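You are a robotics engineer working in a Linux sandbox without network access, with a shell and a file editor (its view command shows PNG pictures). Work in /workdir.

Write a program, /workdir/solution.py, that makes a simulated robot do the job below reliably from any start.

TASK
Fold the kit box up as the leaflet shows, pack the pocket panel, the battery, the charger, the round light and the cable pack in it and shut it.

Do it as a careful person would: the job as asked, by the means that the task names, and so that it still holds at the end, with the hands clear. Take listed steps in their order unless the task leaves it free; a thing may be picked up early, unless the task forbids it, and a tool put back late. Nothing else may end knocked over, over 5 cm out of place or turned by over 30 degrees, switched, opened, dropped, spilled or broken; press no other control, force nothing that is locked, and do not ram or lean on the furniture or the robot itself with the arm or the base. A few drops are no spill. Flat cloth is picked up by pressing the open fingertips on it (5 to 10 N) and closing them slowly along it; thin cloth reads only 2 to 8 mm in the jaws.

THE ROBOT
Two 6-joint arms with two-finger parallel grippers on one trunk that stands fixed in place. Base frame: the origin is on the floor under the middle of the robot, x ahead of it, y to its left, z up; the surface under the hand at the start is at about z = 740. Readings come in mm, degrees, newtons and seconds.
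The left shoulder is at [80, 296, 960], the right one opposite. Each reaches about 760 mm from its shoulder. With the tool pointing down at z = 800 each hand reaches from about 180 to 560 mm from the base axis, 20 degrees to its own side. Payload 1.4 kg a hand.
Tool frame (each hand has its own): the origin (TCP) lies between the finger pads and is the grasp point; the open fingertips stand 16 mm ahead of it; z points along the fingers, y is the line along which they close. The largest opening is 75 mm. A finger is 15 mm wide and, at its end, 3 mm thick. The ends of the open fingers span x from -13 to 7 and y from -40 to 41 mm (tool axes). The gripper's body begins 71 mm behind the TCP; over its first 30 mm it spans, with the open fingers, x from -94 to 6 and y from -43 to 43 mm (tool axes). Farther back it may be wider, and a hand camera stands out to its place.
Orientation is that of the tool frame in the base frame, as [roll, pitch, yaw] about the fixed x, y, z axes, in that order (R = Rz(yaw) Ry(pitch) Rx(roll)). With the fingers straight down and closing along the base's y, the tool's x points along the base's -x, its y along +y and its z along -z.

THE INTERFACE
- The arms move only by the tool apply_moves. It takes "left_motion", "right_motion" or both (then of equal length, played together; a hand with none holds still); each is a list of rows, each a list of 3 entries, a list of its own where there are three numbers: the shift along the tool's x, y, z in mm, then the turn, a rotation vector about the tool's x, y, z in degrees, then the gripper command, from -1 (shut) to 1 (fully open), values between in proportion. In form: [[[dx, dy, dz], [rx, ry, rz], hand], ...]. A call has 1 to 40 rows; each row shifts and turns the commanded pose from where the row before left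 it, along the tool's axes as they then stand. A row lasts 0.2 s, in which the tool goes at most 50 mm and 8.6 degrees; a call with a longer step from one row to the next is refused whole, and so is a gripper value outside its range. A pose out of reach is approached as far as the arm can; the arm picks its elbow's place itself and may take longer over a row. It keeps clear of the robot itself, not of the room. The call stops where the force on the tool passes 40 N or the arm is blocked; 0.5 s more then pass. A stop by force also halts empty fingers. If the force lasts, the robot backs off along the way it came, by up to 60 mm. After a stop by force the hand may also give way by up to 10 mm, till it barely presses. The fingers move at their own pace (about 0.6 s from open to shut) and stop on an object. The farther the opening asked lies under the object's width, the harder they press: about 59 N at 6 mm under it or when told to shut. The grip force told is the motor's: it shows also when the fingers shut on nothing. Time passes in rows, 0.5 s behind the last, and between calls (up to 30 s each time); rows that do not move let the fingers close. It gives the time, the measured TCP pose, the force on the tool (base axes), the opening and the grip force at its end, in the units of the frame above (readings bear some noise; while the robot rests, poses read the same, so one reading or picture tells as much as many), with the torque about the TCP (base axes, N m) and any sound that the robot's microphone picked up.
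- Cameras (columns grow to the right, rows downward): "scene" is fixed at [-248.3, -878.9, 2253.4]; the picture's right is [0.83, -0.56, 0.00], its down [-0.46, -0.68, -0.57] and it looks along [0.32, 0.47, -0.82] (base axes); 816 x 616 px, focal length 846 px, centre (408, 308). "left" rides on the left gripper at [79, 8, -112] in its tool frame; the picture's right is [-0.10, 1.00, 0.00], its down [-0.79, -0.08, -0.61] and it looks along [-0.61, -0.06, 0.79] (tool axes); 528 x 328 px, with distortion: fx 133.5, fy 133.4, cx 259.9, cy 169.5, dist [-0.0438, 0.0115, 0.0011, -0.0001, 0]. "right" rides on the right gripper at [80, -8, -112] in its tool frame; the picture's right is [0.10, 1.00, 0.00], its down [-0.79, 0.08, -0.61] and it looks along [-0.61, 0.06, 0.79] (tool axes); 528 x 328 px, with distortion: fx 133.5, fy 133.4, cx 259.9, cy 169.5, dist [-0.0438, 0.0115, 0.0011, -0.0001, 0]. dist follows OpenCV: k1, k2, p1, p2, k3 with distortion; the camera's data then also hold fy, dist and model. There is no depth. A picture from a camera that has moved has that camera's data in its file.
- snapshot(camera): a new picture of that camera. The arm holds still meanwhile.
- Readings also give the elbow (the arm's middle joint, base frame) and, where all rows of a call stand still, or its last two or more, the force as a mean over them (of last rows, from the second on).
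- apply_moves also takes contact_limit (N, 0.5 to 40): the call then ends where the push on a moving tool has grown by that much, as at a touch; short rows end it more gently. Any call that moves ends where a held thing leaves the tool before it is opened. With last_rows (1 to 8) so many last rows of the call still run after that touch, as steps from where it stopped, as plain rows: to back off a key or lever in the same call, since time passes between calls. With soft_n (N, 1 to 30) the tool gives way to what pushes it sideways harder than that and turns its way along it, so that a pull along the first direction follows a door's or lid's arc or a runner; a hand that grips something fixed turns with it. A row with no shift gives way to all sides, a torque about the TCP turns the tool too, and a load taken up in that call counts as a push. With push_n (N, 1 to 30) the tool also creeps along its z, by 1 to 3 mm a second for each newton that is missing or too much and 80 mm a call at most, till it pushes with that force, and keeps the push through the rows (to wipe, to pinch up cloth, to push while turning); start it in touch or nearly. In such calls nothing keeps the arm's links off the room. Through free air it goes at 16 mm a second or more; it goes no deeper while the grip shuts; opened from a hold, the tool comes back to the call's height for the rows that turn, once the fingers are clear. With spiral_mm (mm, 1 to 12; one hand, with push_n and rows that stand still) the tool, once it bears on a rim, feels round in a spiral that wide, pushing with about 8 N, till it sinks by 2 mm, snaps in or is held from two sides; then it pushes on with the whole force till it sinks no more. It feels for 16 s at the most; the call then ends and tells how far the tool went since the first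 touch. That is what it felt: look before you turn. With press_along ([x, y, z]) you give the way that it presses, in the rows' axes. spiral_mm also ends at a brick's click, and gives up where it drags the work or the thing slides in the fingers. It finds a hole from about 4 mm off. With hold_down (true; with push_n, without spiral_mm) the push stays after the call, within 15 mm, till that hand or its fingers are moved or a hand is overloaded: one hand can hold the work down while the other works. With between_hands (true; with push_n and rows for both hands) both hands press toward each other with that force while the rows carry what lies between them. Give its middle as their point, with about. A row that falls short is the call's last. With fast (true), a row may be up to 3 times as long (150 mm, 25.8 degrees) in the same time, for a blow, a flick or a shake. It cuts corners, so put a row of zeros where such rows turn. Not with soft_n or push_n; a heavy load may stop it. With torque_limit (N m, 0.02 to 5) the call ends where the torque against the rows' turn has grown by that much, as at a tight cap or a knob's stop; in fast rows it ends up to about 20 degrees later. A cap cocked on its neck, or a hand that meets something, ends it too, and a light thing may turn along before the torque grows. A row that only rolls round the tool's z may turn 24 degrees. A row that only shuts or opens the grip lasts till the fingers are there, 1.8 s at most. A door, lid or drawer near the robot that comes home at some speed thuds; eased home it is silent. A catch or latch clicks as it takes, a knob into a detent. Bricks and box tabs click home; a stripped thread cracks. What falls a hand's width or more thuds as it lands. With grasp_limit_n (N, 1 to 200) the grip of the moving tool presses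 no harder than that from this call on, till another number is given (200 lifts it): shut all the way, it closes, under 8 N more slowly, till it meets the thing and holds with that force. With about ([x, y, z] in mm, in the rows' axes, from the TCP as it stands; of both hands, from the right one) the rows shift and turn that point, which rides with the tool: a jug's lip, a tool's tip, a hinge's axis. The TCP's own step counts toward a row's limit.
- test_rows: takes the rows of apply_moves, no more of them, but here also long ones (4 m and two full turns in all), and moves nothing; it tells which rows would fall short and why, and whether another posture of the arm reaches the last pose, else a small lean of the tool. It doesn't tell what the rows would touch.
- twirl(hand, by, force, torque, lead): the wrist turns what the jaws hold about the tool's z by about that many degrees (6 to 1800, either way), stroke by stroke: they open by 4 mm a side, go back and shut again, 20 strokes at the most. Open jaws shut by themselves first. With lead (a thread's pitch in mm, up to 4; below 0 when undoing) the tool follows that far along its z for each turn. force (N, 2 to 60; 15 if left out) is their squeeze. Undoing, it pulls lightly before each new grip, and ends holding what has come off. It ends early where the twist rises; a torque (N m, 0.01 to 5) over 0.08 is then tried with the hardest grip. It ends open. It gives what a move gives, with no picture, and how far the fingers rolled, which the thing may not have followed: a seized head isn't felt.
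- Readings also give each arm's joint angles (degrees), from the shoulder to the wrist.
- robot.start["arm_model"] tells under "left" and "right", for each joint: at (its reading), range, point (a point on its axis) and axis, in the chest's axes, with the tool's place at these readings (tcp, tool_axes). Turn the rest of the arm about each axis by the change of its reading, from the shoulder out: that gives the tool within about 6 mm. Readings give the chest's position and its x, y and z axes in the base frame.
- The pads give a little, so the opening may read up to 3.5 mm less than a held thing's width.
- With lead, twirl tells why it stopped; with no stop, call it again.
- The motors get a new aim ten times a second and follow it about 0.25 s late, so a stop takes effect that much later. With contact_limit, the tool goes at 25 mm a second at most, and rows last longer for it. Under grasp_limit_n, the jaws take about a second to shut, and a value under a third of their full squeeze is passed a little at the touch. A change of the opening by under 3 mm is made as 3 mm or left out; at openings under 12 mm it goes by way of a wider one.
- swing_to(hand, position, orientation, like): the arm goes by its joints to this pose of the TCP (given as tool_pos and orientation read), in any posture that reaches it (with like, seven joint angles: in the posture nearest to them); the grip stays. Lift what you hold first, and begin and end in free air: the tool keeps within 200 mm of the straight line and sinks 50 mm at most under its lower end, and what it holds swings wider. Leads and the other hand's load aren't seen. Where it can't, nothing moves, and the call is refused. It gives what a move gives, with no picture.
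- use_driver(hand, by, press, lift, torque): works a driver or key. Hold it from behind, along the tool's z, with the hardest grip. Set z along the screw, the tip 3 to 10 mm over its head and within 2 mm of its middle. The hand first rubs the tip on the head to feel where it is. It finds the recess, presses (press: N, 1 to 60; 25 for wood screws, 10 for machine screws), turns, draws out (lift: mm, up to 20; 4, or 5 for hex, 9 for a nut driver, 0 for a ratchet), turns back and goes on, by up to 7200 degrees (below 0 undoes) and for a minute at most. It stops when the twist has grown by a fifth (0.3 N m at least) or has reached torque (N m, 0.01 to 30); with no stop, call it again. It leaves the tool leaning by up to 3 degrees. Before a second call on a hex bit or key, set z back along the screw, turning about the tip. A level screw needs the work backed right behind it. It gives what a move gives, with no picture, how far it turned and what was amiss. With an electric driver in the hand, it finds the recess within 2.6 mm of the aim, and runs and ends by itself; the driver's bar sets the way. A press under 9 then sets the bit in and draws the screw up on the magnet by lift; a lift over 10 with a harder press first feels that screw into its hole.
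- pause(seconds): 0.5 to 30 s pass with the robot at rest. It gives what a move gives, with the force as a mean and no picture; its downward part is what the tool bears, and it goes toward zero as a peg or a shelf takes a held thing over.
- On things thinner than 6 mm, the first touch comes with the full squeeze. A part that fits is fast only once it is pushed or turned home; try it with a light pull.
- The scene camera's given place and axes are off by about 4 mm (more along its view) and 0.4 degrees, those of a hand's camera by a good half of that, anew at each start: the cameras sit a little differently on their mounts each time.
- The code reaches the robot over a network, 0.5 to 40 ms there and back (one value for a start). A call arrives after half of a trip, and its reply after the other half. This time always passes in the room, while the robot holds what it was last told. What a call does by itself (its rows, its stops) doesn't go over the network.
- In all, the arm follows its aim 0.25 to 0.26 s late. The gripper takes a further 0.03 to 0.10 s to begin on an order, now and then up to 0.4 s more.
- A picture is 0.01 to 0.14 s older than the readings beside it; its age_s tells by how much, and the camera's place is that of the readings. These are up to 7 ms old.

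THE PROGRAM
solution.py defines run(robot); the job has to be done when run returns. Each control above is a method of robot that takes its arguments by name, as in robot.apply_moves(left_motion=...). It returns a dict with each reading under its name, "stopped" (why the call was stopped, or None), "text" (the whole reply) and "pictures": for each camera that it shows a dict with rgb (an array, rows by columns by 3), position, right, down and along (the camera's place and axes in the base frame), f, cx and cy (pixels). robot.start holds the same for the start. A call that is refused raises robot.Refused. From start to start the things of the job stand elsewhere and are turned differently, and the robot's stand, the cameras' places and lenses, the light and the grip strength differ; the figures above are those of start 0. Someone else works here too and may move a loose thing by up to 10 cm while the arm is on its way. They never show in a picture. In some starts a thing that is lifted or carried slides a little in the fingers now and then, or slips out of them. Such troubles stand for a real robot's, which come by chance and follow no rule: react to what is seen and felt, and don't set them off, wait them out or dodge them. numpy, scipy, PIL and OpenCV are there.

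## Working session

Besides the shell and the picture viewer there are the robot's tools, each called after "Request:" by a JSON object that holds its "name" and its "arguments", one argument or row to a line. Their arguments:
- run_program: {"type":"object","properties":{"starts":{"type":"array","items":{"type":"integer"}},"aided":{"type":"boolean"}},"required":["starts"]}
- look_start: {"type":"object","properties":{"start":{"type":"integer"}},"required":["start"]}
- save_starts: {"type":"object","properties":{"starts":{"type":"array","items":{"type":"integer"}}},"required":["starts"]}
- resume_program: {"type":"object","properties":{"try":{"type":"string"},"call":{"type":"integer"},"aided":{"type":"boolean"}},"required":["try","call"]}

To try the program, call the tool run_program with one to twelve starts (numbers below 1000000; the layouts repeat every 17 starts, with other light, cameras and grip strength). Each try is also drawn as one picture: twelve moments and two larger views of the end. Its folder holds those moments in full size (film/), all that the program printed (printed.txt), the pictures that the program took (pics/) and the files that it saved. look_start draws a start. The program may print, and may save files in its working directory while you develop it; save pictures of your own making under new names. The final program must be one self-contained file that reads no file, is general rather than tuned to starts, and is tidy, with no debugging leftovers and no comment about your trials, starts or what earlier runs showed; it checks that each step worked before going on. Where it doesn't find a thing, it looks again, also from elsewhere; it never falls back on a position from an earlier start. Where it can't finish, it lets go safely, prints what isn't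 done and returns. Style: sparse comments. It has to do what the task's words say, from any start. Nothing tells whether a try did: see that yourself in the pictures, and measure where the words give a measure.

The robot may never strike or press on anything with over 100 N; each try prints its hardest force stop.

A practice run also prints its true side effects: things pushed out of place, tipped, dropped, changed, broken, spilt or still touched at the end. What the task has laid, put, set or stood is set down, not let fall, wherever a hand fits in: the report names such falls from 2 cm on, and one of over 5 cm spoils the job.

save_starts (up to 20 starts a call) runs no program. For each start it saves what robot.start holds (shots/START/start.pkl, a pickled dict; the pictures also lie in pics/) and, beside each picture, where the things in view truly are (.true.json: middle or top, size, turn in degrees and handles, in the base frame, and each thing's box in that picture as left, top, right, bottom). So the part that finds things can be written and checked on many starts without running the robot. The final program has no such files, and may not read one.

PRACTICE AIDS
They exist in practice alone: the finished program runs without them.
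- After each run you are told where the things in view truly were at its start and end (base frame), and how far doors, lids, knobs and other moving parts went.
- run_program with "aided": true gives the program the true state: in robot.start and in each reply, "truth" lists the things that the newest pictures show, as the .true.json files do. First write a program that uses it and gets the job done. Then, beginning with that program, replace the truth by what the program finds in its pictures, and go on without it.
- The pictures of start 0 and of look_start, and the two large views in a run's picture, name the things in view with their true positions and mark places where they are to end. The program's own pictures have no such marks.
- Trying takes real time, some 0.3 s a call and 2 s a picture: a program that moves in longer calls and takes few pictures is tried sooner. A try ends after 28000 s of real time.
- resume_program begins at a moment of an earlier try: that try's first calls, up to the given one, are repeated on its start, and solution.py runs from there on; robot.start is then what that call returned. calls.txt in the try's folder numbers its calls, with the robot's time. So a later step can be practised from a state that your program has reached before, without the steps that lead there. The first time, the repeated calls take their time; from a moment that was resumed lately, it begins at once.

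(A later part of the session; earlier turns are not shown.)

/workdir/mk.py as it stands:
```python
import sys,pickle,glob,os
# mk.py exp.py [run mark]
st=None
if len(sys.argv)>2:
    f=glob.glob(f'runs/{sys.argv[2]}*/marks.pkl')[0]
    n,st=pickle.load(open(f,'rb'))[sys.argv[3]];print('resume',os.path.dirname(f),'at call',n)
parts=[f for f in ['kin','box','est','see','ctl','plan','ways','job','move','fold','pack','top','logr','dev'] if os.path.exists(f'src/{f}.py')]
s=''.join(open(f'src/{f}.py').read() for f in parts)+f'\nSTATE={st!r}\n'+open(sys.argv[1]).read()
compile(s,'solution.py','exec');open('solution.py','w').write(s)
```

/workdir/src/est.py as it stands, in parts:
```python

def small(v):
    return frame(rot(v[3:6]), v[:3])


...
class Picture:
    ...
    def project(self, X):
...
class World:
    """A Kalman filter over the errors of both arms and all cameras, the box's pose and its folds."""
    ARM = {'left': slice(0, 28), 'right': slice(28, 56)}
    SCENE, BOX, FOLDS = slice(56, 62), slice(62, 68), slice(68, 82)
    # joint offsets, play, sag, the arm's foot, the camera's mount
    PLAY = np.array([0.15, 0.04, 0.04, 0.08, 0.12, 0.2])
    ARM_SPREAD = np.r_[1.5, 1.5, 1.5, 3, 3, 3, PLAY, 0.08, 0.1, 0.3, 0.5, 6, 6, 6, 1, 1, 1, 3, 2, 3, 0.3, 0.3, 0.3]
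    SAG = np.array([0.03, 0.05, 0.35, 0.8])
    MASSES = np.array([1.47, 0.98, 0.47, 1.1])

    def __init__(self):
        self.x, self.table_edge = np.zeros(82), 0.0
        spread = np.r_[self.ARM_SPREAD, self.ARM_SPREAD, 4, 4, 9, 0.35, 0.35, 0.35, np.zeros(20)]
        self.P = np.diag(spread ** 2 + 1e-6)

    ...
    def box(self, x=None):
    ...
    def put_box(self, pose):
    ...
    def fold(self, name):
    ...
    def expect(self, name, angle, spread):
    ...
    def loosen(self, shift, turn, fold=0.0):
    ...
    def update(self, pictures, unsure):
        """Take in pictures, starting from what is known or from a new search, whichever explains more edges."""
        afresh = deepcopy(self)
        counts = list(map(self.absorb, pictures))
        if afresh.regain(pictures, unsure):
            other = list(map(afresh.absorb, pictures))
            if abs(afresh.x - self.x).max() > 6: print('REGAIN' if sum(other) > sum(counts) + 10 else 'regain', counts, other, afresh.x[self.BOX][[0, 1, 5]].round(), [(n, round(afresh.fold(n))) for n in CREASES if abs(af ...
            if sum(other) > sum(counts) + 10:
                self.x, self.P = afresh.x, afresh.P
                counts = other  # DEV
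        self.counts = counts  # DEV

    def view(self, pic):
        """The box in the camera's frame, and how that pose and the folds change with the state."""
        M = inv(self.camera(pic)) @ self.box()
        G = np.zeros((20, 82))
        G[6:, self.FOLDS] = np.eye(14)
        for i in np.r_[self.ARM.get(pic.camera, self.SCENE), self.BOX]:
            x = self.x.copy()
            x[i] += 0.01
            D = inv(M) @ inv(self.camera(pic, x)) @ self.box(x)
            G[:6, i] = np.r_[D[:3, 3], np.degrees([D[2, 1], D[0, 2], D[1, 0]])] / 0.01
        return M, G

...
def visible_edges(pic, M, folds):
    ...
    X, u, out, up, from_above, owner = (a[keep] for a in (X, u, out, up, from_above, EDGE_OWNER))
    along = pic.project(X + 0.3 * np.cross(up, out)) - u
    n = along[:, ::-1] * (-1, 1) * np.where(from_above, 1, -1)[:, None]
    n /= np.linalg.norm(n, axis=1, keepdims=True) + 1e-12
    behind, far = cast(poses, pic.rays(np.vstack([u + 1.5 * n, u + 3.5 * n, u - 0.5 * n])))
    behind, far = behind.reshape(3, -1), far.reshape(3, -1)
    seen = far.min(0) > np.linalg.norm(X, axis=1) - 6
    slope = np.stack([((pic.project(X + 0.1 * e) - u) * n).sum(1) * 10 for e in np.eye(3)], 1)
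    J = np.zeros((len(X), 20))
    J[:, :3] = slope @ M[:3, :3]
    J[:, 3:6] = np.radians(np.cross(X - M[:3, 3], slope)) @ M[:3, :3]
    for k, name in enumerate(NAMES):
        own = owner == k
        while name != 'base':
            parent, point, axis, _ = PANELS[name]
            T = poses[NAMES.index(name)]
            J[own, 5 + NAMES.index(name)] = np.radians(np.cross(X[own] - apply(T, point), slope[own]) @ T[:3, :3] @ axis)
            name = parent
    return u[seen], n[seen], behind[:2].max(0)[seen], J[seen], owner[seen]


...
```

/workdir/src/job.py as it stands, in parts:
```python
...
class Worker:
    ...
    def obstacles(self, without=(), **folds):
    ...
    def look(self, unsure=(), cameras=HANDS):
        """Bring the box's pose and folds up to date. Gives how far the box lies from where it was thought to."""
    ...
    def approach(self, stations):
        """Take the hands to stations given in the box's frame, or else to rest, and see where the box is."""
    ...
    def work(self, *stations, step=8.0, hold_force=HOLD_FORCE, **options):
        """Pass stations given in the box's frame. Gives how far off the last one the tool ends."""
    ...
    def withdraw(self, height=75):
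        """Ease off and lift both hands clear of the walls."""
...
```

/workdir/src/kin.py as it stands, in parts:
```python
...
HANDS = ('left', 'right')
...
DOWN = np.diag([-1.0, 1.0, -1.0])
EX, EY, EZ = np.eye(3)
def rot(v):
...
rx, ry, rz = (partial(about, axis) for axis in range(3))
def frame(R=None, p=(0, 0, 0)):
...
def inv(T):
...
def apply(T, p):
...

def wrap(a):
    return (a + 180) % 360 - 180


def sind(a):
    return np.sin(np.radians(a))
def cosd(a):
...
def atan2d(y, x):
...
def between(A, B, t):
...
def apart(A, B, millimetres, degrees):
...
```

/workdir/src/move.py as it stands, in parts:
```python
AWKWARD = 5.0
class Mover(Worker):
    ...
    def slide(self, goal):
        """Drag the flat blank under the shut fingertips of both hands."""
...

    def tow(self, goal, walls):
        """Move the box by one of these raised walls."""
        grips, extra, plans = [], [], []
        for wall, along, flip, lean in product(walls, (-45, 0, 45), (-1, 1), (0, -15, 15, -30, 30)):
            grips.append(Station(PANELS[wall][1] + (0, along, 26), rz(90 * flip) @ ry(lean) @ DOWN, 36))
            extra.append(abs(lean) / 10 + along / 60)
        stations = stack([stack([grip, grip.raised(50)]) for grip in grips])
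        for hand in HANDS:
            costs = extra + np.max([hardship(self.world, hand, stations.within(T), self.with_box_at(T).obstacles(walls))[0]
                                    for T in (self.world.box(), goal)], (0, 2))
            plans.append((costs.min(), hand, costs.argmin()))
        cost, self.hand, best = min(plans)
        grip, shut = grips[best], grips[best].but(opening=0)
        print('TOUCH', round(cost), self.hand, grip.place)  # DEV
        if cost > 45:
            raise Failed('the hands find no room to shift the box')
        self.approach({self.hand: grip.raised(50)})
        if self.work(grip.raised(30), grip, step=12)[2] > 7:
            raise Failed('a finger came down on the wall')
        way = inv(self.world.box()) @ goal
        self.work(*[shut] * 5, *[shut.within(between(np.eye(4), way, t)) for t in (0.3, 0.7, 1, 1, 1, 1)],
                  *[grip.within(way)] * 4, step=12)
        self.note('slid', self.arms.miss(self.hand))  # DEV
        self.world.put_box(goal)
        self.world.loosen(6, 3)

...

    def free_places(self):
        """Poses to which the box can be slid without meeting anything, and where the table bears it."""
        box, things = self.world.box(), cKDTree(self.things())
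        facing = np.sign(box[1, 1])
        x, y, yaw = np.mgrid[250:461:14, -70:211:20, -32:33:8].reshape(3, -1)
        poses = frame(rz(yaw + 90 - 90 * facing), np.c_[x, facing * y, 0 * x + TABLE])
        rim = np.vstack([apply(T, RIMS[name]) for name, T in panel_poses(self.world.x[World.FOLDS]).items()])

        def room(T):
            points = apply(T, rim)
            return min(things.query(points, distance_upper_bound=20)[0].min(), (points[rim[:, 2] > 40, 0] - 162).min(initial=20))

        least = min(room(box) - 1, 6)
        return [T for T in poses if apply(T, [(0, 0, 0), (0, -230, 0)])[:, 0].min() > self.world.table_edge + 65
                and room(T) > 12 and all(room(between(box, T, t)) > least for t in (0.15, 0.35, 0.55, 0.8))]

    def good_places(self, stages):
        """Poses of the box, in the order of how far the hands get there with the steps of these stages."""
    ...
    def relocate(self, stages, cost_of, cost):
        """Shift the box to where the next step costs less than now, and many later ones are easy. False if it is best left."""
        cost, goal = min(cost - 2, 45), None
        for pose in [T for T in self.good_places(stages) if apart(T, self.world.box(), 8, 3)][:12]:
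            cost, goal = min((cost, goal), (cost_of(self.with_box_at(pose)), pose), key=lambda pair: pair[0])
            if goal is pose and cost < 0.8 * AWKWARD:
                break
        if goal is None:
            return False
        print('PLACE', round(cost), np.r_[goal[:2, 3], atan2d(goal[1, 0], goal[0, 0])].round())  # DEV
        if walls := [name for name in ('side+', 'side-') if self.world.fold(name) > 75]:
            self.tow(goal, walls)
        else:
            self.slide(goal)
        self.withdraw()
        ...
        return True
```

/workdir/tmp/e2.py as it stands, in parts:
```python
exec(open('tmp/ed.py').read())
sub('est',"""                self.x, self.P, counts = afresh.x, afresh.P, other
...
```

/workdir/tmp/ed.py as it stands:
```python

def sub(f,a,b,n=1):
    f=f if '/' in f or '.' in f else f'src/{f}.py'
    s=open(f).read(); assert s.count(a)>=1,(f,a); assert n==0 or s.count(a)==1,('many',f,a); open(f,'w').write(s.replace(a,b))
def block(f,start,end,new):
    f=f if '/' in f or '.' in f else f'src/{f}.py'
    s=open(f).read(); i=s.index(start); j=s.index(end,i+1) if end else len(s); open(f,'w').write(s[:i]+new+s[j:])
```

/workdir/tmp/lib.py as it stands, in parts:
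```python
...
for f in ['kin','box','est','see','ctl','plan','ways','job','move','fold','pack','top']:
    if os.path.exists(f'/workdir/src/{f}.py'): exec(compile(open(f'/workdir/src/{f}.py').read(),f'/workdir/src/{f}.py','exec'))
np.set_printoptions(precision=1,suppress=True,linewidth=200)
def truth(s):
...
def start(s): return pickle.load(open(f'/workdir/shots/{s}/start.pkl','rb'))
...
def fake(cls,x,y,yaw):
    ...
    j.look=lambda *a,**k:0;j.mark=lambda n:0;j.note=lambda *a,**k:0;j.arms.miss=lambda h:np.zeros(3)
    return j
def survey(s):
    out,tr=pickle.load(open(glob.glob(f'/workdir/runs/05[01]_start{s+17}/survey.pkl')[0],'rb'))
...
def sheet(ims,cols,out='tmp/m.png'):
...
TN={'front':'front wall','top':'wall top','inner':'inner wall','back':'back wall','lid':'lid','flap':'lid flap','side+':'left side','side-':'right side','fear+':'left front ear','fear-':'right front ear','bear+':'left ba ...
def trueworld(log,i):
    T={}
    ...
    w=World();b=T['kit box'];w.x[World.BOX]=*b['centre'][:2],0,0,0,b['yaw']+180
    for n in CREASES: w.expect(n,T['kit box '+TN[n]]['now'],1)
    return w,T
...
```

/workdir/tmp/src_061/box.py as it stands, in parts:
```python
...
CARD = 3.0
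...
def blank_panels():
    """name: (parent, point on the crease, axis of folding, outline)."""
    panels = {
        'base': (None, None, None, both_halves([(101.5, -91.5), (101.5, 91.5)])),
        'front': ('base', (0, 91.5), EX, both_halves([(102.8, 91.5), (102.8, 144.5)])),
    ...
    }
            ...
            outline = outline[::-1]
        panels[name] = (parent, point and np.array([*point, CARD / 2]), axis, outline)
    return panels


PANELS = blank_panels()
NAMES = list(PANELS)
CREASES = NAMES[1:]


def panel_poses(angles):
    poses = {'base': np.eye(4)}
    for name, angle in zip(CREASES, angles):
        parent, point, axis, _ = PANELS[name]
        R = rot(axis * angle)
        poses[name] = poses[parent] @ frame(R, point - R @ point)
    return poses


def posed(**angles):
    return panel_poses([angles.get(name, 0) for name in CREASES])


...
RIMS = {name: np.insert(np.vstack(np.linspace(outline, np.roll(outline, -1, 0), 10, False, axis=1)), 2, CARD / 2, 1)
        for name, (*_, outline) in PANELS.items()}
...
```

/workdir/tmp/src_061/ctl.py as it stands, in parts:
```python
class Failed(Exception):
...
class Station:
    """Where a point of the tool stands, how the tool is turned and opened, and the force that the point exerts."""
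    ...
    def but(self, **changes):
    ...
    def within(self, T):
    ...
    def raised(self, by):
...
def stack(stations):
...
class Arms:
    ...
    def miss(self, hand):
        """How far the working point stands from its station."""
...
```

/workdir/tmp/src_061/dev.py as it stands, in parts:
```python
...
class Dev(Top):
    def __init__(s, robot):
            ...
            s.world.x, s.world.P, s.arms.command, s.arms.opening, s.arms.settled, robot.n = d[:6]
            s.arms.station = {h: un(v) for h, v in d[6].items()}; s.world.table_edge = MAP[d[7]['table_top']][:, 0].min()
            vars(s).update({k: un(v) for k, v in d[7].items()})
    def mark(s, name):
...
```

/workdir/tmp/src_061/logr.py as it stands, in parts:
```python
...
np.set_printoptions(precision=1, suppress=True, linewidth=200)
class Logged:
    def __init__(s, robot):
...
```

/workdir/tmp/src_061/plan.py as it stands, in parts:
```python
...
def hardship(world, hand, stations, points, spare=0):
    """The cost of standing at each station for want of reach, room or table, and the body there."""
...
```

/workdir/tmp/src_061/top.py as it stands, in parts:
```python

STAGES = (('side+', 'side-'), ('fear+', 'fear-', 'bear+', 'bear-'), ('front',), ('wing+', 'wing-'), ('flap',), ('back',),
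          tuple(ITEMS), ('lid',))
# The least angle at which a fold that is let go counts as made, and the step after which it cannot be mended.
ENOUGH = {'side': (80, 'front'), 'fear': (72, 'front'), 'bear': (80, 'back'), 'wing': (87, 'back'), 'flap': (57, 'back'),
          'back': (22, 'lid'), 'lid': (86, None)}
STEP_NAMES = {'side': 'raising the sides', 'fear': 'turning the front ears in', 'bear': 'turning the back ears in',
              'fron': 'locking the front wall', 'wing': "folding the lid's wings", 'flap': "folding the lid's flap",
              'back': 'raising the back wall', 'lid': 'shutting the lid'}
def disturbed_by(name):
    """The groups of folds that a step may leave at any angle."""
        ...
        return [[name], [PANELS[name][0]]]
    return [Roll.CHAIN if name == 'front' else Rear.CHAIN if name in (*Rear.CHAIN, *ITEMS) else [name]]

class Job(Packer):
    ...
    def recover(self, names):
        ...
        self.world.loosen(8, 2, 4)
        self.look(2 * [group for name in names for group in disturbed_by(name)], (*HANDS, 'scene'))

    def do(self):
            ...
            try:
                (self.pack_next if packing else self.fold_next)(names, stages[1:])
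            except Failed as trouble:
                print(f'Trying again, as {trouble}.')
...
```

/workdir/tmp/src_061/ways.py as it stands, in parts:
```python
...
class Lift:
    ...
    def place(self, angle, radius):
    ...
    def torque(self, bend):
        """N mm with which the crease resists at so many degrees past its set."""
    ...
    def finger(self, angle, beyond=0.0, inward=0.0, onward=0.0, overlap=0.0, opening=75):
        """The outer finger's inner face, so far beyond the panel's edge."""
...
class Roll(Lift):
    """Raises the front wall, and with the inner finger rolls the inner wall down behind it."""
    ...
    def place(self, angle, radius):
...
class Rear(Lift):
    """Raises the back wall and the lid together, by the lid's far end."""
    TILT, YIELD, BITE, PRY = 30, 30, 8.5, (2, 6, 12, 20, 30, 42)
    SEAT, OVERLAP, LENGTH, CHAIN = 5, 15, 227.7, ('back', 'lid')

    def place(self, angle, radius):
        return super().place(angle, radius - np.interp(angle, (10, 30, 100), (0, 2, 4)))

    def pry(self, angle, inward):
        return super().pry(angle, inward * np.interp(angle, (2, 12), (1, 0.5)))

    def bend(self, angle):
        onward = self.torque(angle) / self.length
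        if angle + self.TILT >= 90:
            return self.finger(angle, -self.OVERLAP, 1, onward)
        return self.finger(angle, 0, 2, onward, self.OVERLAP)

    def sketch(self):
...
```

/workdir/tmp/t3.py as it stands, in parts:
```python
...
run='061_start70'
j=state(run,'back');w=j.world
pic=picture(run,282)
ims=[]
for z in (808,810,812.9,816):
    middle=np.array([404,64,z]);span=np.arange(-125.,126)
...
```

Request:
{"name": "run_program", "arguments": {
  "starts": [80,83,72,76]
}}

```text
start 80: the program ran to its end; ended at 837 s after 332 calls; force stops 0; side effects: none; picture: runs/064_start80/film.png
truly, at the start (base frame, mm): kit box middle [412.0, 143.0, 741.0], turned -178.0 degrees; pocket panel middle [402.0, -459.0, 748.0], turned 92.0 degrees; kit box inside top [413.0, 141.0, 743.0], turned -178.0 degrees; battery middle [360.0, -338.0, 749.0], turned -9.0 degrees; charger middle [332.0, 403.0, 749.0], turned 103.0 degrees; round light middle [311.0, 508.0, 749.0], turned 156.0 degrees; cable pack middle [667.0, 451.0, 749.0], turned -42.0 degrees; kit box wall top middle [406.0, 291.0, 741.0], turned to -0.0 degrees (shut 90.0, open 0.0); kit box inner wall middle [405.0, 320.0, 741.0], turned to -0.0 degrees (shut 90.0, open 0.0); kit box right front ear middle [280.0, 255.0, 741.0], turned to -0.0 degrees (shut 90.0, open 0.0); kit box front wall middle [408.0, 261.0, 741.0], turned to -0.0 degrees (shut 90.0, open 0.0); kit box right side middle [284.0, 138.0, 741.0], turned to 0.0 degrees (shut 90.0, open 0.0); kit box left front ear middle [536.0, 265.0, 741.0], turned to -0.0 degrees (shut 90.0, open 0.0); kit box lid flap middle [426.0, -197.0, 741.0], turned to 0.0 degrees (shut 90.0, open 0.0); kit box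 left side middle [541.0, 148.0, 741.0], turned to 0.0 degrees (shut 90.0, open 0.0); kit box right back ear middle [289.0, 20.0, 741.0], turned to 0.0 degrees (shut 90.0, open 0.0)
truly, at the end (base frame, mm): kit box middle [334.0, 97.0, 741.0], turned -163.0 degrees; kit box inside top [334.0, 95.0, 743.0], turned -163.0 degrees; kit box wall top middle [307.0, 181.0, 795.0], turned to 86.0 degrees (shut 90.0, open 0.0); kit box front wall middle [306.0, 184.0, 768.0], turned to 89.5 degrees (shut 90.0, open 0.0); kit box inner wall middle [309.0, 178.0, 769.0], turned to 93.2 degrees (shut 90.0, open 0.0); kit box lid flap middle [310.0, 173.0, 773.0], turned to 88.0 degrees (shut 90.0, open 0.0); kit box lid middle [336.0, 90.0, 795.0], turned to 91.7 degrees (shut 90.0, open 0.0); kit box left side middle [431.0, 127.0, 768.0], turned to 89.4 degrees (shut 90.0, open 0.0); kit box right lid wing middle [243.0, 65.0, 774.0], turned to 94.1 degrees (shut 90.0, open 0.0); kit box right side middle [236.0, 67.0, 768.0], turned to 89.2 degrees (shut 90.0, open 0.0); kit box back wall middle [361.0, 8.0, 768.0], turned to 87.9 degrees (shut 90.0, open 0.0); kit box right back ear middle [290.0, -8.0, 768.0], turned to 92.2 degrees (shut 90.0, open 0.0)
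truly, parts that move: kit box wall top turns from 90 (shut) to 0 (open) degrees: -0 at the start, -0.3 to 97.9 on the way, 86 at the end; kit box inner wall turns from 90 (shut) to 0 (open) degrees: -0 at the start, -0 to 109.7 on the way, 93.2 at the end; kit box right front ear turns from 90 (shut) to 0 (open) degrees: -0 at the start, -35.4 to 149.8 on the way, 89.6 at the end; kit box front wall turns from 90 (shut) to 0 (open) degrees: -0 at the start, -0.6 to 90.5 on the way, 89.5 at the end; kit box right side turns from 90 (shut) to 0 (open) degrees: 0 at the start, 0 to 148.6 on the way, 89.2 at the end; kit box left front ear turns from 90 (shut) to 0 (open) degrees: -0 at the start, -32.9 to 149.9 on the way, 89.6 at the end; kit box lid flap turns from 90 (shut) to 0 (open) degrees: 0 at the start, 0 to 113.2 on the way, 88 at the end; kit box left side turns from 90 (shut) to 0 (open) degrees: 0 at the start, 0 to 148 on the way, 89.4 at the end
Trying again, as the finger slipped over the edge.
The box is folded, packed and shut.

start 83: the program ran to its end; ended at 952 s after 400 calls; force stops 0; side effects: none; picture: runs/064_start83/film.png
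truly, at the start (base frame, mm): kit box middle [354.0, 116.0, 741.0], turned -160.0 degrees; pocket panel middle [488.0, -419.0, 748.0], turned -6.0 degrees; kit box inside top [354.0, 114.0, 743.0], turned -160.0 degrees; battery middle [263.0, -311.0, 749.0], turned -91.0 degrees; charger middle [535.0, 372.0, 749.0], turned 143.0 degrees; round light middle [242.0, 524.0, 749.0], turned -114.0 degrees; cable pack middle [245.0, 368.0, 749.0], turned -149.0 degrees; kit box wall top middle [303.0, 255.0, 741.0], turned to -0.0 degrees (shut 90.0, open 0.0); kit box front wall middle [313.0, 227.0, 741.0], turned to -0.0 degrees (shut 90.0, open 0.0); kit box inner wall middle [293.0, 283.0, 741.0], turned to -0.0 degrees (shut 90.0, open 0.0); kit box left front ear middle [434.0, 270.0, 741.0], turned to -0.0 degrees (shut 90.0, open 0.0); kit box right front ear middle [193.0, 183.0, 741.0], turned to -0.0 degrees (shut 90.0, open 0.0); kit box left side middle [474.0, 160.0, 741.0], turned to 0.0 degrees (shut 90.0, open 0.0); kit box right side middle [233.0, 72.0, 741.0], turned to 0.0 degrees (shut 90.0, open 0.0); kit box right lid wing middle [323.0, -145.0, 741.0], turned to 0.0 degrees (shut 90.0, open 0.0); kit box lid flap middle [470.0, -203.0, 741.0], turned to 0.0 degrees (shut 90.0, open 0.0)
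truly, at the end (base frame, mm): kit box middle [388.0, 71.0, 741.0], turned -171.0 degrees; kit box inside top [389.0, 70.0, 743.0], turned -171.0 degrees; kit box wall top middle [375.0, 159.0, 795.0], turned to 82.8 degrees (shut 90.0, open 0.0); kit box front wall middle [375.0, 162.0, 768.0], turned to 89.5 degrees (shut 90.0, open 0.0); kit box inner wall middle [376.0, 155.0, 769.0], turned to 96.4 degrees (shut 90.0, open 0.0); kit box lid flap middle [376.0, 151.0, 772.0], turned to 87.3 degrees (shut 90.0, open 0.0); kit box lid middle [389.0, 64.0, 794.0], turned to 92.5 degrees (shut 90.0, open 0.0); kit box right lid wing middle [294.0, 53.0, 774.0], turned to 92.4 degrees (shut 90.0, open 0.0); kit box right side middle [288.0, 56.0, 768.0], turned to 89.3 degrees (shut 90.0, open 0.0); kit box left side middle [489.0, 86.0, 768.0], turned to 89.3 degrees (shut 90.0, open 0.0); kit box right back ear middle [330.0, -27.0, 768.0], turned to 89.5 degrees (shut 90.0, open 0.0); kit box back wall middle [402.0, -20.0, 768.0], turned to 87.6 degrees (shut 90.0, open 0.0)
truly, parts that move: kit box wall top turns from 90 (shut) to 0 (open) degrees: -0 at the start, -0.2 to 97.9 on the way, 82.8 at the end; kit box front wall turns from 90 (shut) to 0 (open) degrees: -0 at the start, -1.9 to 90.5 on the way, 89.5 at the end; kit box inner wall turns from 90 (shut) to 0 (open) degrees: -0 at the start, -0 to 109.9 on the way, 96.4 at the end; kit box left front ear turns from 90 (shut) to 0 (open) degrees: -0 at the start, -27.9 to 149.4 on the way, 89.6 at the end; kit box right front ear turns from 90 (shut) to 0 (open) degrees: -0 at the start, -15.1 to 149.4 on the way, 89.6 at the end; kit box left side turns from 90 (shut) to 0 (open) degrees: 0 at the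 start, 0 to 146.8 on the way, 89.3 at the end; kit box right side turns from 90 (shut) to 0 (open) degrees: 0 at the start, 0 to 147.8 on the way, 89.3 at the end; kit box right lid wing turns from 90 (shut) to 0 (open) degrees: 0 at the start, 0 to 159 on the way, 92.4 at the end
Trying again, as the finger slipped over the edge.
Trying again, as an arm was held up on its way.
Trying again, as an arm was held up on its way.
The box is folded, packed and shut.

start 72: the program ran to its end; ended at 760 s after 305 calls; force stops 0; side effects: none; picture: runs/064_start72/film.png
truly, at the start (base frame, mm): kit box middle [428.0, -20.0, 741.0], turned -172.0 degrees; pocket panel middle [430.0, -478.0, 748.0], turned -140.0 degrees; kit box inside top [428.0, -22.0, 743.0], turned -172.0 degrees; battery middle [280.0, -438.0, 749.0], turned -90.0 degrees; charger middle [295.0, 359.0, 749.0], turned -55.0 degrees; round light middle [485.0, 368.0, 749.0], turned 6.0 degrees; cable pack middle [512.0, 265.0, 749.0], turned 176.0 degrees; kit box right front ear middle [284.0, 77.0, 741.0], turned to -0.0 degrees (shut 90.0, open 0.0); kit box wall top middle [406.0, 127.0, 741.0], turned to -0.0 degrees (shut 90.0, open 0.0); kit box front wall middle [410.0, 97.0, 741.0], turned to -0.0 degrees (shut 90.0, open 0.0); kit box inner wall middle [402.0, 156.0, 741.0], turned to -0.0 degrees (shut 90.0, open 0.0); kit box right side middle [301.0, -39.0, 741.0], turned to 0.0 degrees (shut 90.0, open 0.0); kit box left front ear middle [537.0, 115.0, 741.0], turned to -0.0 degrees (shut 90.0, open 0.0); kit box lid flap middle [478.0, -356.0, 741.0], turned to 0.0 degrees (shut 90.0, open 0.0); kit box right lid wing middle [346.0, -269.0, 741.0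], turned to 0.0 degrees (shut 90.0, open 0.0); kit box right back ear middle [318.0, -155.0, 741.0], turned to 0.0 degrees (shut 90.0, open 0.0)
truly, at the end (base frame, mm): kit box middle [390.0, 62.0, 741.0], turned -172.0 degrees; kit box inside top [391.0, 60.0, 743.0], turned -172.0 degrees; kit box wall top middle [378.0, 150.0, 795.0], turned to 85.3 degrees (shut 90.0, open 0.0); kit box front wall middle [378.0, 153.0, 768.0], turned to 89.5 degrees (shut 90.0, open 0.0); kit box inner wall middle [379.0, 146.0, 769.0], turned to 93.9 degrees (shut 90.0, open 0.0); kit box lid flap middle [379.0, 141.0, 772.0], turned to 87.1 degrees (shut 90.0, open 0.0); kit box lid middle [391.0, 55.0, 794.0], turned to 92.6 degrees (shut 90.0, open 0.0); kit box right side middle [289.0, 48.0, 768.0], turned to 89.3 degrees (shut 90.0, open 0.0); kit box right lid wing middle [296.0, 45.0, 773.0], turned to 93.4 degrees (shut 90.0, open 0.0); kit box right back ear middle [331.0, -36.0, 768.0], turned to 89.5 degrees (shut 90.0, open 0.0); kit box left side middle [491.0, 76.0, 768.0], turned to 89.3 degrees (shut 90.0, open 0.0); kit box back wall middle [403.0, -30.0, 768.0], turned to 87.6 degrees (shut 90.0, open 0.0)
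truly, parts that move: kit box right front ear turns from 90 (shut) to 0 (open) degrees: -0 at the start, -28.8 to 149.5 on the way, 89.6 at the end; kit box wall top turns from 90 (shut) to 0 (open) degrees: -0 at the start, -0.3 to 98.2 on the way, 85.3 at the end; kit box front wall turns from 90 (shut) to 0 (open) degrees: -0 at the start, -1.5 to 90.5 on the way, 89.5 at the end; kit box inner wall turns from 90 (shut) to 0 (open) degrees: -0 at the start, -0 to 111 on the way, 93.9 at the end; kit box right side turns from 90 (shut) to 0 (open) degrees: 0 at the start, 0 to 147.2 on the way, 89.3 at the end; kit box left front ear turns from 90 (shut) to 0 (open) degrees: -0 at the start, -15.4 to 149.4 on the way, 89.6 at the end; kit box lid flap turns from 90 (shut) to 0 (open) degrees: 0 at the start, 0 to 114.6 on the way, 87.1 at the end; kit box right lid wing turns from 90 (shut) to 0 (open) degrees: 0 at the start, 0 to 160.4 on the way, 93.4 at the end
The box is folded, packed and shut.

start 76: the program ran to its end; ended at 799 s after 317 calls; force stops 0; side effects: none; picture: runs/064_start76/film.png
truly, at the start (base frame, mm): kit box middle [371.0, 74.0, 741.0], turned 168.0 degrees; pocket panel middle [553.0, -254.0, 748.0], turned 26.0 degrees; kit box inside top [371.0, 72.0, 743.0], turned 168.0 degrees; battery middle [244.0, -333.0, 749.0], turned -162.0 degrees; charger middle [391.0, 332.0, 749.0], turned 163.0 degrees; round light middle [312.0, 352.0, 749.0], turned 153.0 degrees; cable pack middle [539.0, 414.0, 749.0], turned 32.0 degrees; kit box back wall middle [346.0, -42.0, 741.0], turned to -0.0 degrees (shut 90.0, open 0.0); kit box lid middle [322.0, -152.0, 741.0], turned to 0.0 degrees (shut 90.0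, open 0.0); kit box right lid wing middle [207.0, -131.0, 741.0], turned to 0.0 degrees (shut 90.0, open 0.0); kit box right back ear middle [221.0, -14.0, 741.0], turned to 0.0 degrees (shut 90.0, open 0.0); kit box left lid wing middle [437.0, -181.0, 741.0], turned to 0.0 degrees (shut 90.0, open 0.0); kit box left back ear middle [472.0, -68.0, 741.0], turned to 0.0 degrees (shut 90.0, open 0.0); kit box lid flap middle [300.0, -258.0, 741.0], turned to 0.0 degrees (shut 90.0, open 0.0); kit box right side middle [246.0, 101.0, 741.0], turned to 0.0 degrees (shut 90.0, open 0.0); kit box right front ear middle [271.0, 216.0, 741.0], turned to -0.0 degrees (shut 90.0, open 0.0)
truly, at the end (base frame, mm): kit box middle [354.0, 108.0, 741.0], turned -175.0 degrees; kit box inside top [354.0, 107.0, 743.0], turned -175.0 degrees; kit box wall top middle [346.0, 196.0, 795.0], turned to 87.7 degrees (shut 90.0, open 0.0); kit box front wall middle [346.0, 200.0, 768.0], turned to 89.5 degrees (shut 90.0, open 0.0); kit box inner wall middle [347.0, 193.0, 769.0], turned to 91.6 degrees (shut 90.0, open 0.0); kit box lid flap middle [347.0, 188.0, 772.0], turned to 87.4 degrees (shut 90.0, open 0.0); kit box lid middle [355.0, 101.0, 794.0], turned to 92.3 degrees (shut 90.0, open 0.0); kit box right lid wing middle [260.0, 96.0, 774.0], turned to 95.0 degrees (shut 90.0, open 0.0); kit box right side middle [253.0, 99.0, 768.0], turned to 89.3 degrees (shut 90.0, open 0.0); kit box left side middle [456.0, 117.0, 768.0], turned to 89.3 degrees (shut 90.0, open 0.0); kit box back wall middle [362.0, 16.0, 768.0], turned to 87.6 degrees (shut 90.0, open 0.0)
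truly, parts that move: kit box back wall turns from 90 (shut) to 0 (open) degrees: -0 at the start, -0.6 to 90.6 on the way, 87.6 at the end; kit box lid turns from 90 (shut) to 0 (open) degrees: 0 at the start, -0.2 to 92.3 on the way, 92.3 at the end; kit box right lid wing turns from 90 (shut) to 0 (open) degrees: 0 at the start, 0 to 162.4 on the way, 95 at the end; kit box right back ear turns from 90 (shut) to 0 (open) degrees: 0 at the start, -26.2 to 159.8 on the way, 89.5 at the end; kit box left lid wing turns from 90 (shut) to 0 (open) degrees: 0 at the start, 0 to 163.2 on the way, 95 at the end; kit box left back ear turns from 90 (shut) to 0 (open) degrees: 0 at the start, -31.2 to 159.5 on the way, 94.5 at the end; kit box lid flap turns from 90 (shut) to 0 (open) degrees: 0 at the start, 0 to 114.6 on the way, 87.4 at the end; kit box right side turns from 90 (shut) to 0 (open) degrees: 0 at the start, 0 to 145.8 on the way, 89.3 at the end
Trying again, as the finger slipped over the edge.
The box is folded, packed and shut.
```

```bash
cd /workdir; tail -n 20 runs/064*/printed.txt
```

```text
==> runs/064_start72/printed.txt <==
The box is folded, packed and shut.

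==> runs/064_start76/printed.txt <==
Trying again, as the finger slipped over the edge.
The box is folded, packed and shut.

==> runs/064_start80/printed.txt <==
Trying again, as the finger slipped over the edge.
The box is folded, packed and shut.

==> runs/064_start83/printed.txt <==
Trying again, as the finger slipped over the edge.
Trying again, as an arm was held up on its way.
Trying again, as an arm was held up on its way.
The box is folded, packed and shut.
```

View /workdir/runs/064_start83/film.png

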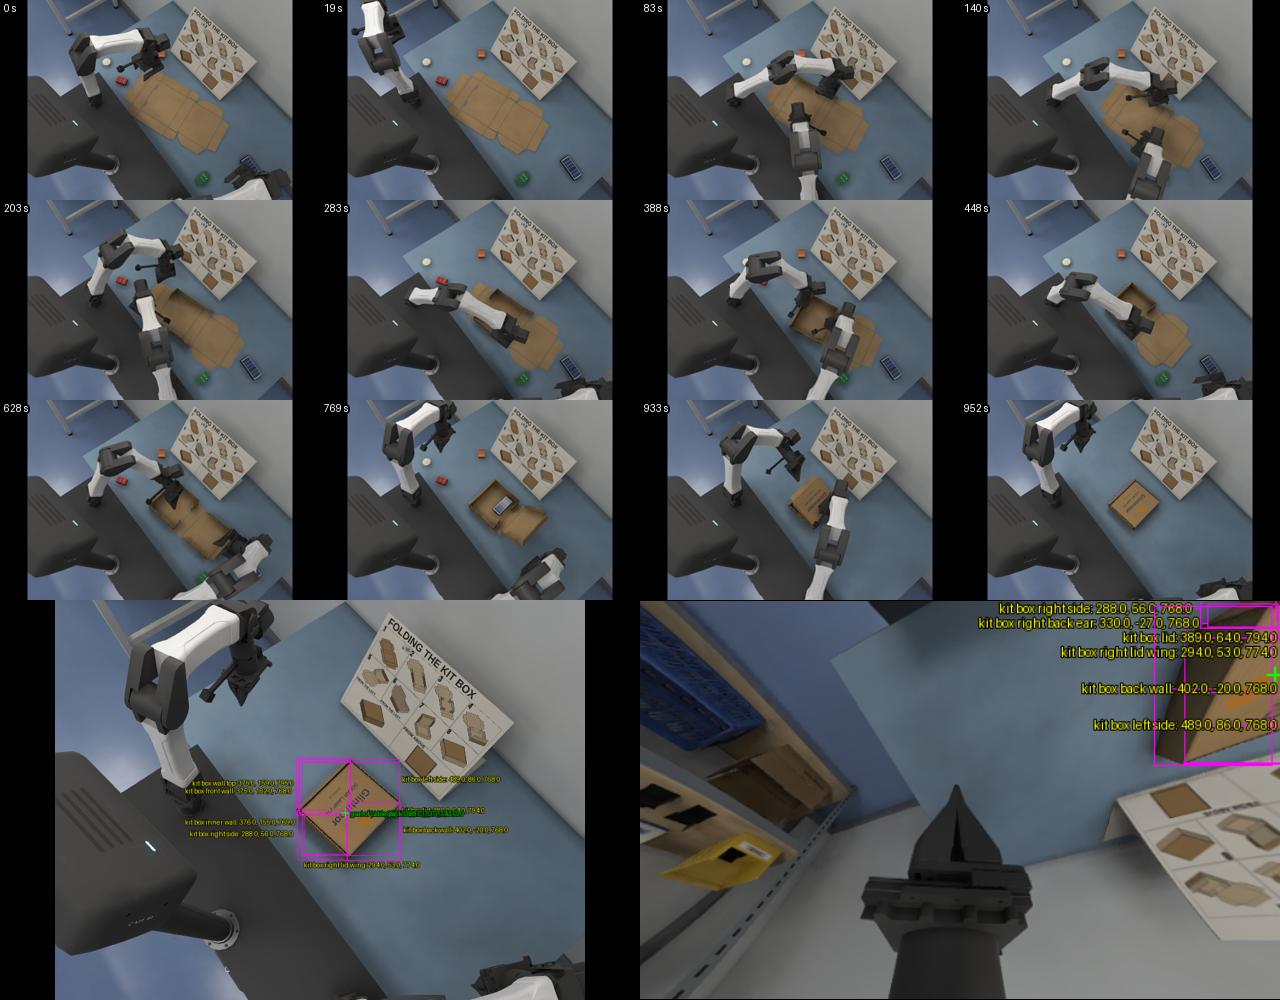

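```bash
cd /workdir; cp solution.py tmp/solution_064.py; cp -r src tmp/src_064; sed -n '1,3p' runs/064_start83/calls.txt | cut -c1-250; grep -n -i -E "left the tool|stopped|thud" runs/064_start83/calls.txt | cut -c1-220 | head
```

```text
1 2.9 s apply_moves
2 2.9 s snapshot
3 3.0 s snapshot
```

```bash
cd /workdir; ls tmp/*.png | head -30; cat > tmp/t6.py <<'E'
exec(open('/workdir/tmp/lib.py').read())
ims=[]
for s in range(17):
    T=truth(s);l=T['leaflet'];pic=Picture('scene',start(s)['pictures']['scene']);pic.rgb=start(s)['pictures']['scene']['rgb'].astype('f4')
    F=frame(rz(l['yaw']+90)@ry(21),l['centre'])
    v,u=np.mgrid[170:-170:-0.4,230:-230:-0.4]
    P=apply(F,np.stack([0*u-40,u,v],-1));px=pic.project(apply(inv(pic.given),P))
    ims.append((np.linalg.norm(px[0,0]-px[-1,0])*np.linalg.norm(px[0,0]-px[0,-1]),s,cv2.remap(pic.rgb,px.astype('f4'),None,cv2.INTER_CUBIC)))
ims.sort(key=lambda a:-a[0]);print([(round(a),s) for a,s,_ in ims[:3]])
sheet([ims[0][2]*1.2],1)
E
python3 tmp/t6.py
```

```text
tmp/leaf8.png
tmp/m.png
tmp/m0.png
tmp/m1.png
tmp/m2.png
tmp/m3.png
tmp/o.png
tmp/o2.png
tmp/rect1.png
tmp/rect10.png
tmp/rect13.png
tmp/rect15.png
tmp/rect16.png
tmp/rect7.png
tmp/rect8.png
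tmp/rect9.pngTraceback (most recent call last):
  File "/workdir/tmp/t6.py", line 4, in <module>
    T=truth(s);l=T['leaflet'];pic=Picture('scene',start(s)['pictures']['scene']);pic.rgb=start(s)['pictures']['scene']['rgb'].astype('f4')
                 ~^^^^^^^^^^^
KeyError: 'leaflet'
```

View /workdir/tmp/m.png

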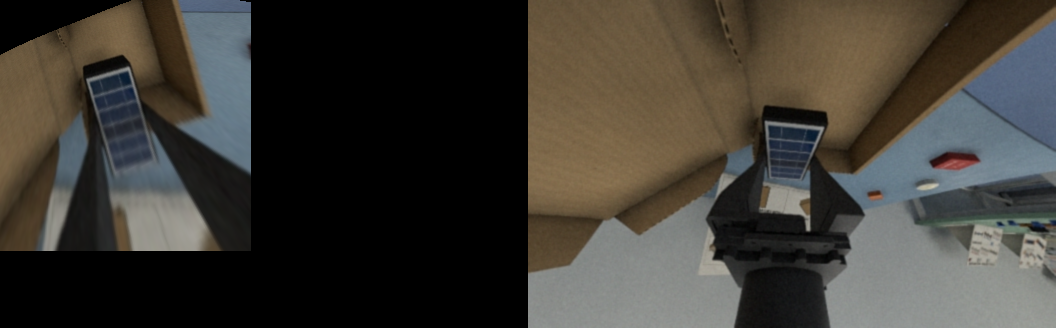

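View /workdir/tmp/leaf8.png

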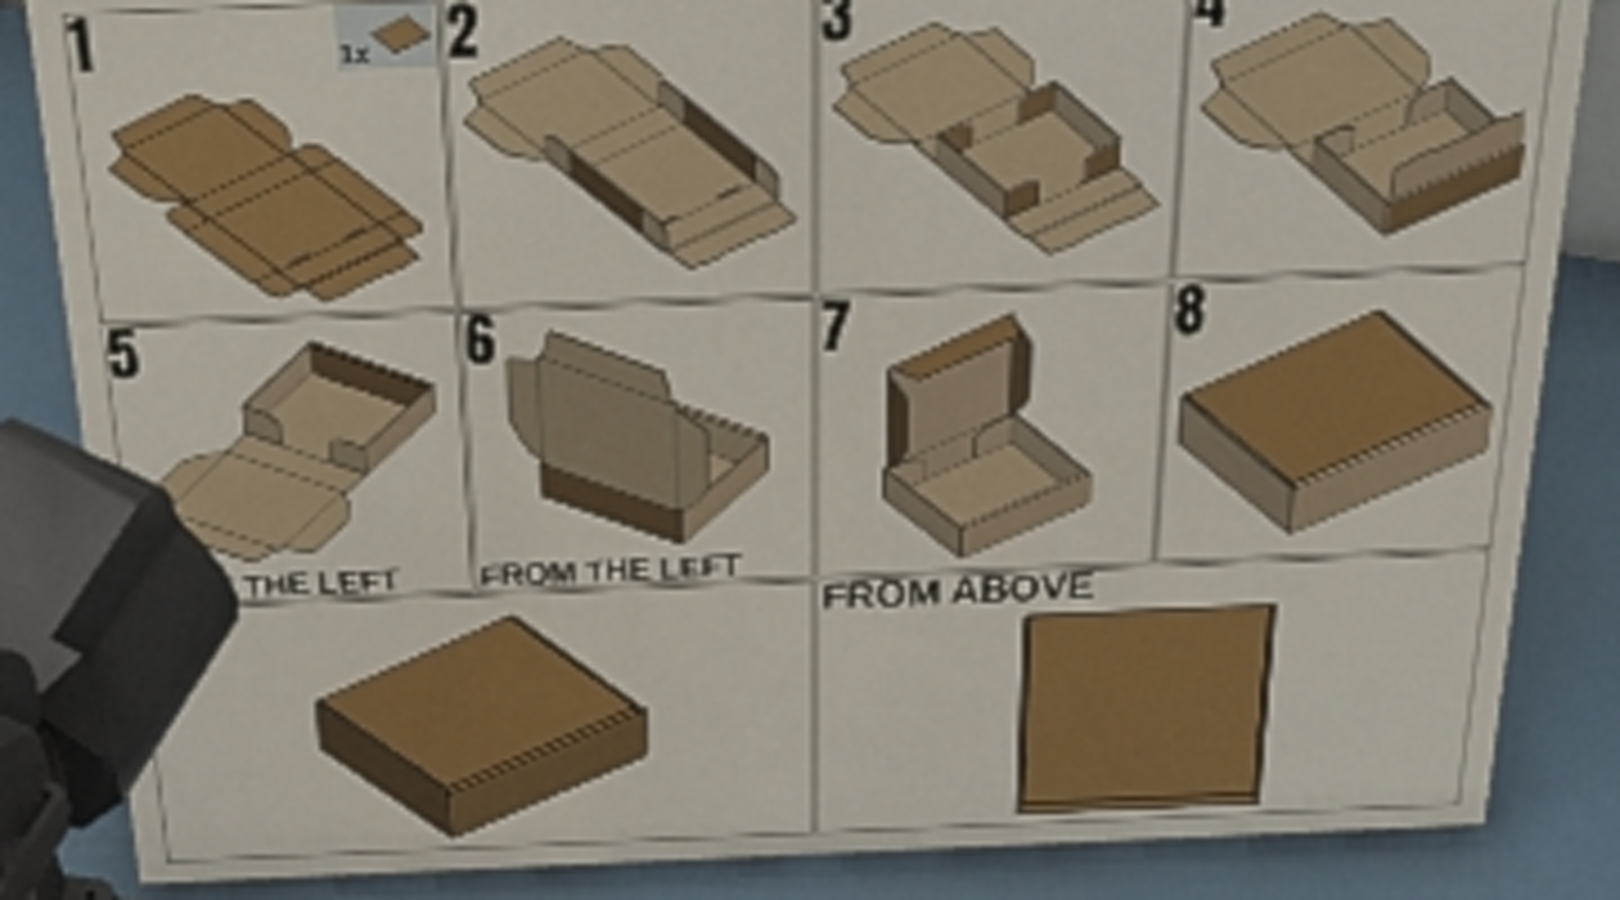

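```bash
cd /workdir; cat > tmp/e3.py <<'E'
exec(open('tmp/ed.py').read())
import re
sub('kin','''def wrap(a):
    return (a + 180) % 360 - 180


''','')
sub('logr',"class Logged:","wrap = lambda a: (a + 180) % 360 - 180\nclass Logged:")
sub('box','''"""name: (parent, point on the crease, axis of folding, outline)."""''','''"""name: (parent, point on the crease, axis of folding, outline). The base's angle is its tilt off the table."""''')
sub('box',"'base': (None, None, None,","'base': (None, (0, -91.5), EX,")
sub('box',"point and np.array([*point, CARD / 2])","np.array([*point, CARD / 2])")
block('box',"CREASES = NAMES[1:]","def posed",'''

def panel_poses(angles):
    poses = {}
    for (name, (parent, point, axis, _)), angle in zip(PANELS.items(), angles):
        R = rot(axis * angle)
        poses[name] = poses.get(parent, np.eye(4)) @ frame(R, point - R @ point)
    return poses


''')
for f in ['box','est','see','ctl','plan','ways','job','move','fold','pack','top','dev']:
    s=open(f'src/{f}.py').read();open(f'src/{f}.py','w').write(s.replace('CREASES','NAMES'))
sub('est',"    SCENE, BOX, FOLDS = slice(56, 62), slice(62, 68), slice(68, 82)","    SCENE, BOX, FOLDS, SIZE = slice(56, 62), slice(62, 68), slice(68, 83), 83")
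sub('est',"(82)","(self.SIZE)",0)
sub('est',"0.35, np.zeros(20)]","0.35, np.zeros(SHAPE)]")
sub('est',"np.zeros((20, 82))","np.zeros((SHAPE, self.SIZE))")
sub('est',"np.eye(14)","np.eye(len(NAMES))")
sub('est',"(20)","(SHAPE)",0)
sub('est',"(len(X), 20)","(len(X), SHAPE)")
sub('est',"while name != 'base':","while name:")
sub('est',"J[own, 5 + ","J[own, 6 + ")
sub('est',"def small(v):","SHAPE = 6 + len(NAMES)  # the box's pose and folds\n\n\ndef small(v):")
sub('est',"        self.counts = counts  # DEV\n","        if self.fold('base') < 8:\n            self.expect('base', 0, 0)\n        self.counts = counts  # DEV\n")
# Rear
sub('ways','''    SEAT, OVERLAP, LENGTH, CHAIN = 5, 15, 227.7, ('back', 'lid')
''','''    SEAT, OVERLAP, LENGTH, CHAIN = 5, 15, 227.7, ('back', 'lid')

    def __init__(self, world, *way):
        self.flap = 44 * (world.fold('flap') < 30)
        self.LENGTH += self.flap
        super().__init__(world, *way)
''')
sub('ways','''        onward = self.torque(angle) / self.length
        if angle + self.TILT >= 90:
            return self.finger(angle, -self.OVERLAP, 1, onward)
        return self.finger(angle, 0, 2, onward, self.OVERLAP)
''','''        onward, overlap = self.torque(angle) / Rear.LENGTH, self.OVERLAP + np.interp(angle, (45, 85), (0, self.flap))
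        if angle + self.TILT >= 90:
            return self.finger(angle, -overlap, 1, onward)
        return self.finger(angle, 0, 2, onward, overlap)
''')
block('move',"    def tow(self, goal, walls):","    def free_places",'''    def tow(self, goal, tilt):
        """Take the box by a raised side wall to a pose, and its base to a tilt."""
        walls, grips, plans = self.raised_walls(), [], []
        for wall, along, flip, lean in product(walls, (-45, 0, 45), (-1, 1), (0, -10, 10, -20, 20, -30, 30)):
            grips.append(Station(PANELS[wall][1] + (0, along, 26), rz(90 * flip) @ ry(lean) @ DOWN, 36))
        ends = self, self.with_box_at(goal, tilt)
        bases = [posed(base=end.world.fold('base'))['base'] for end in ends]
        for hand in HANDS:
            costs = []
            for end, base in zip(ends, bases):
                at = stack(grips).within(end.world.box() @ base)
                costs.append(hardship(self.world, hand, stack([at, at.raised(50)]), end.obstacles(walls))[0].max(0)
                             + 6 * np.linalg.norm(at.R[:, :2, 2], axis=1) + stack(grips).place[:, 1] / 60)
            plans.append((np.max(costs, 0).min(), hand, np.max(costs, 0).argmin()))
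        cost, self.hand, best = min(plans)
        print('TOUCH', round(cost), self.hand, grips[best].place, grips[best].R[:, 2], 'tilt', round(tilt))  # DEV
        if cost > 45:
            raise Failed('the hands find no room to shift the box')
        grip = grips[best].within(bases[0])
        self.approach({self.hand: grip.raised(50)})
        if self.work(grip.raised(30), grip, step=12)[2] > 7:
            raise Failed('a finger came down on the wall')
        way, first = inv(self.world.box()) @ goal, self.world.fold('base')
        path = [grips[best].within(between(np.eye(4), way, t) @ posed(base=first + t * (tilt - first))['base'])
                for t in (0, 0, 0, 0, 0, 0.1, 0.3, 0.5, 0.7, 0.9, 1, 1, 1, 1)]
        self.work(*[s.but(opening=0) for s in path], *[path[-1]] * 4, path[-1].raised(20), path[-1].raised(50), step=12)
        self.note('slid', self.arms.miss(self.hand))  # DEV
        self.world.put_box(goal)
        self.world.expect('base', tilt, 4 * (tilt > 0))
        self.world.loosen(6, 3)

    def raised_walls(self):
        return [name for name in ('side+', 'side-') if self.world.fold(name) > 75]

    def shift(self, goal, tilt):
        unsure = [['base']] if tilt or self.world.fold('base') else []
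        if self.raised_walls():
            self.tow(goal, tilt)
        else:
            self.slide(goal)
        self.withdraw()
        self.look(unsure, (*HANDS, 'scene'))

    def with_box_at(self, pose, tilt):
        trial = copy(self)
        trial.world = deepcopy(self.world)
        trial.world.put_box(pose)
        trial.world.expect('base', tilt, 0)
        return trial

''')
sub('move',"""        rim = np.vstack([apply(T, RIMS[name]) for name, T in panel_poses(self.world.x[World.FOLDS]).items()])
""","""        rim = np.vstack([apply(T, RIMS[name]) for tilt in {0, self.world.fold('base')}
                         for name, T in panel_poses([tilt, *self.world.x[World.FOLDS][1:]]).items()])
""")
block('move',"        cost, goal = min(cost - 2, 45), None",None,'''        cost, goal, tilt = min(cost - 2, 45), None, self.world.fold('base')
        for pose in [T for T in self.good_places(stages) if apart(T, self.world.box(), 8, 3)][:12]:
            cost, goal = min((cost, goal), (cost_of(self.with_box_at(pose, tilt)), pose), key=lambda pair: pair[0])
            if goal is pose and cost < 0.8 * AWKWARD:
                break
        if goal is not None:
            print('PLACE', round(cost), np.r_[goal[:2, 3], atan2d(goal[1, 0], goal[0, 0])].round())  # DEV
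            self.shift(goal, tilt)
        return goal is not None
''')
sub('top',"""('front',), ('wing+', 'wing-'), ('flap',), ('back',),
          tuple""","""('front',), ('back',), ('wing+', 'wing-'), ('flap',),
          tuple""")
sub('top',"""'wing': (87, 'back'), 'flap': (57, 'back'),
          'back': (22, 'lid'), 'lid': (86, None)}""","""'back': (22, 'lid'),
          'wing': (87, 'pocket panel'), 'flap': (57, 'pocket panel'), 'lid': (86, None)}
ON_THE_LID = 'wing+', 'wing-', 'flap'""")
sub('top',"""    return [Roll.CHAIN if""","""    if name in ON_THE_LID:
        return [['base'], [name]]
    return [Roll.CHAIN if""")
sub('top',"""                (self.pack_next if packing else self.fold_next)(names, stages[1:])
""","""                if (names[0] in ON_THE_LID) != (self.world.fold('base') > 0):
                    self.shift(self.world.box(), self.world.fold('back') * (names[0] in ON_THE_LID))
                    self.mark('tip' if names[0] in ON_THE_LID else 'untip')  # DEV
                else:
                    (self.pack_next if packing else self.fold_next)(names, stages[1:])
""")
sub('top',"self.look(2 * [group for name in names for group in disturbed_by(name)], (*HANDS, 'scene'))","""unsure = [['base']] * ('back' in self.finished) + 2 * [group for name in names for group in disturbed_by(name)]
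        self.look(unsure, (*HANDS, 'scene'))""")
sub('dev',"            s.arms.station = {h","""            if len(s.world.x) == 82: s.world.x = np.insert(s.world.x, 68, 0); s.world.P = np.insert(np.insert(s.world.P, 68, 0, 0), 68, 0, 1); s.world.expect('base', 0, 0)
            s.arms.station = {h""")
sub('tmp/lib.py',"for n in CREASES: w.expect(n,T['kit box '+TN[n]]['now'],1)","for n in NAMES[1:]: w.expect(n,T['kit box '+TN[n]]['now'],1)\n    w.expect('base',b['tilt'],0);w.x[World.BOX][:2]+=(w.box()[:2,1]*91.5*(1-cosd(b['tilt'])))")
sub('tmp/lib.py',"    return j\ndef picture","    w=j.world\n    if len(w.x)==82: w.x=np.insert(w.x,68,0);w.P=np.insert(np.insert(w.P,68,0,0),68,0,1);w.expect('base',0,0)\n    return j\ndef picture")
E
python3 tmp/e3.py; cat > exp/tolid.py <<'E'
def main(d):
    def stop(*a): raise KeyboardInterrupt
    d.pack_next = stop
    try: d.do()
    except KeyboardInterrupt: pass
E
python3 mk.py exp/tolid.py 061_start75 front
```

```text
resume runs/061_start75 at call 138
```

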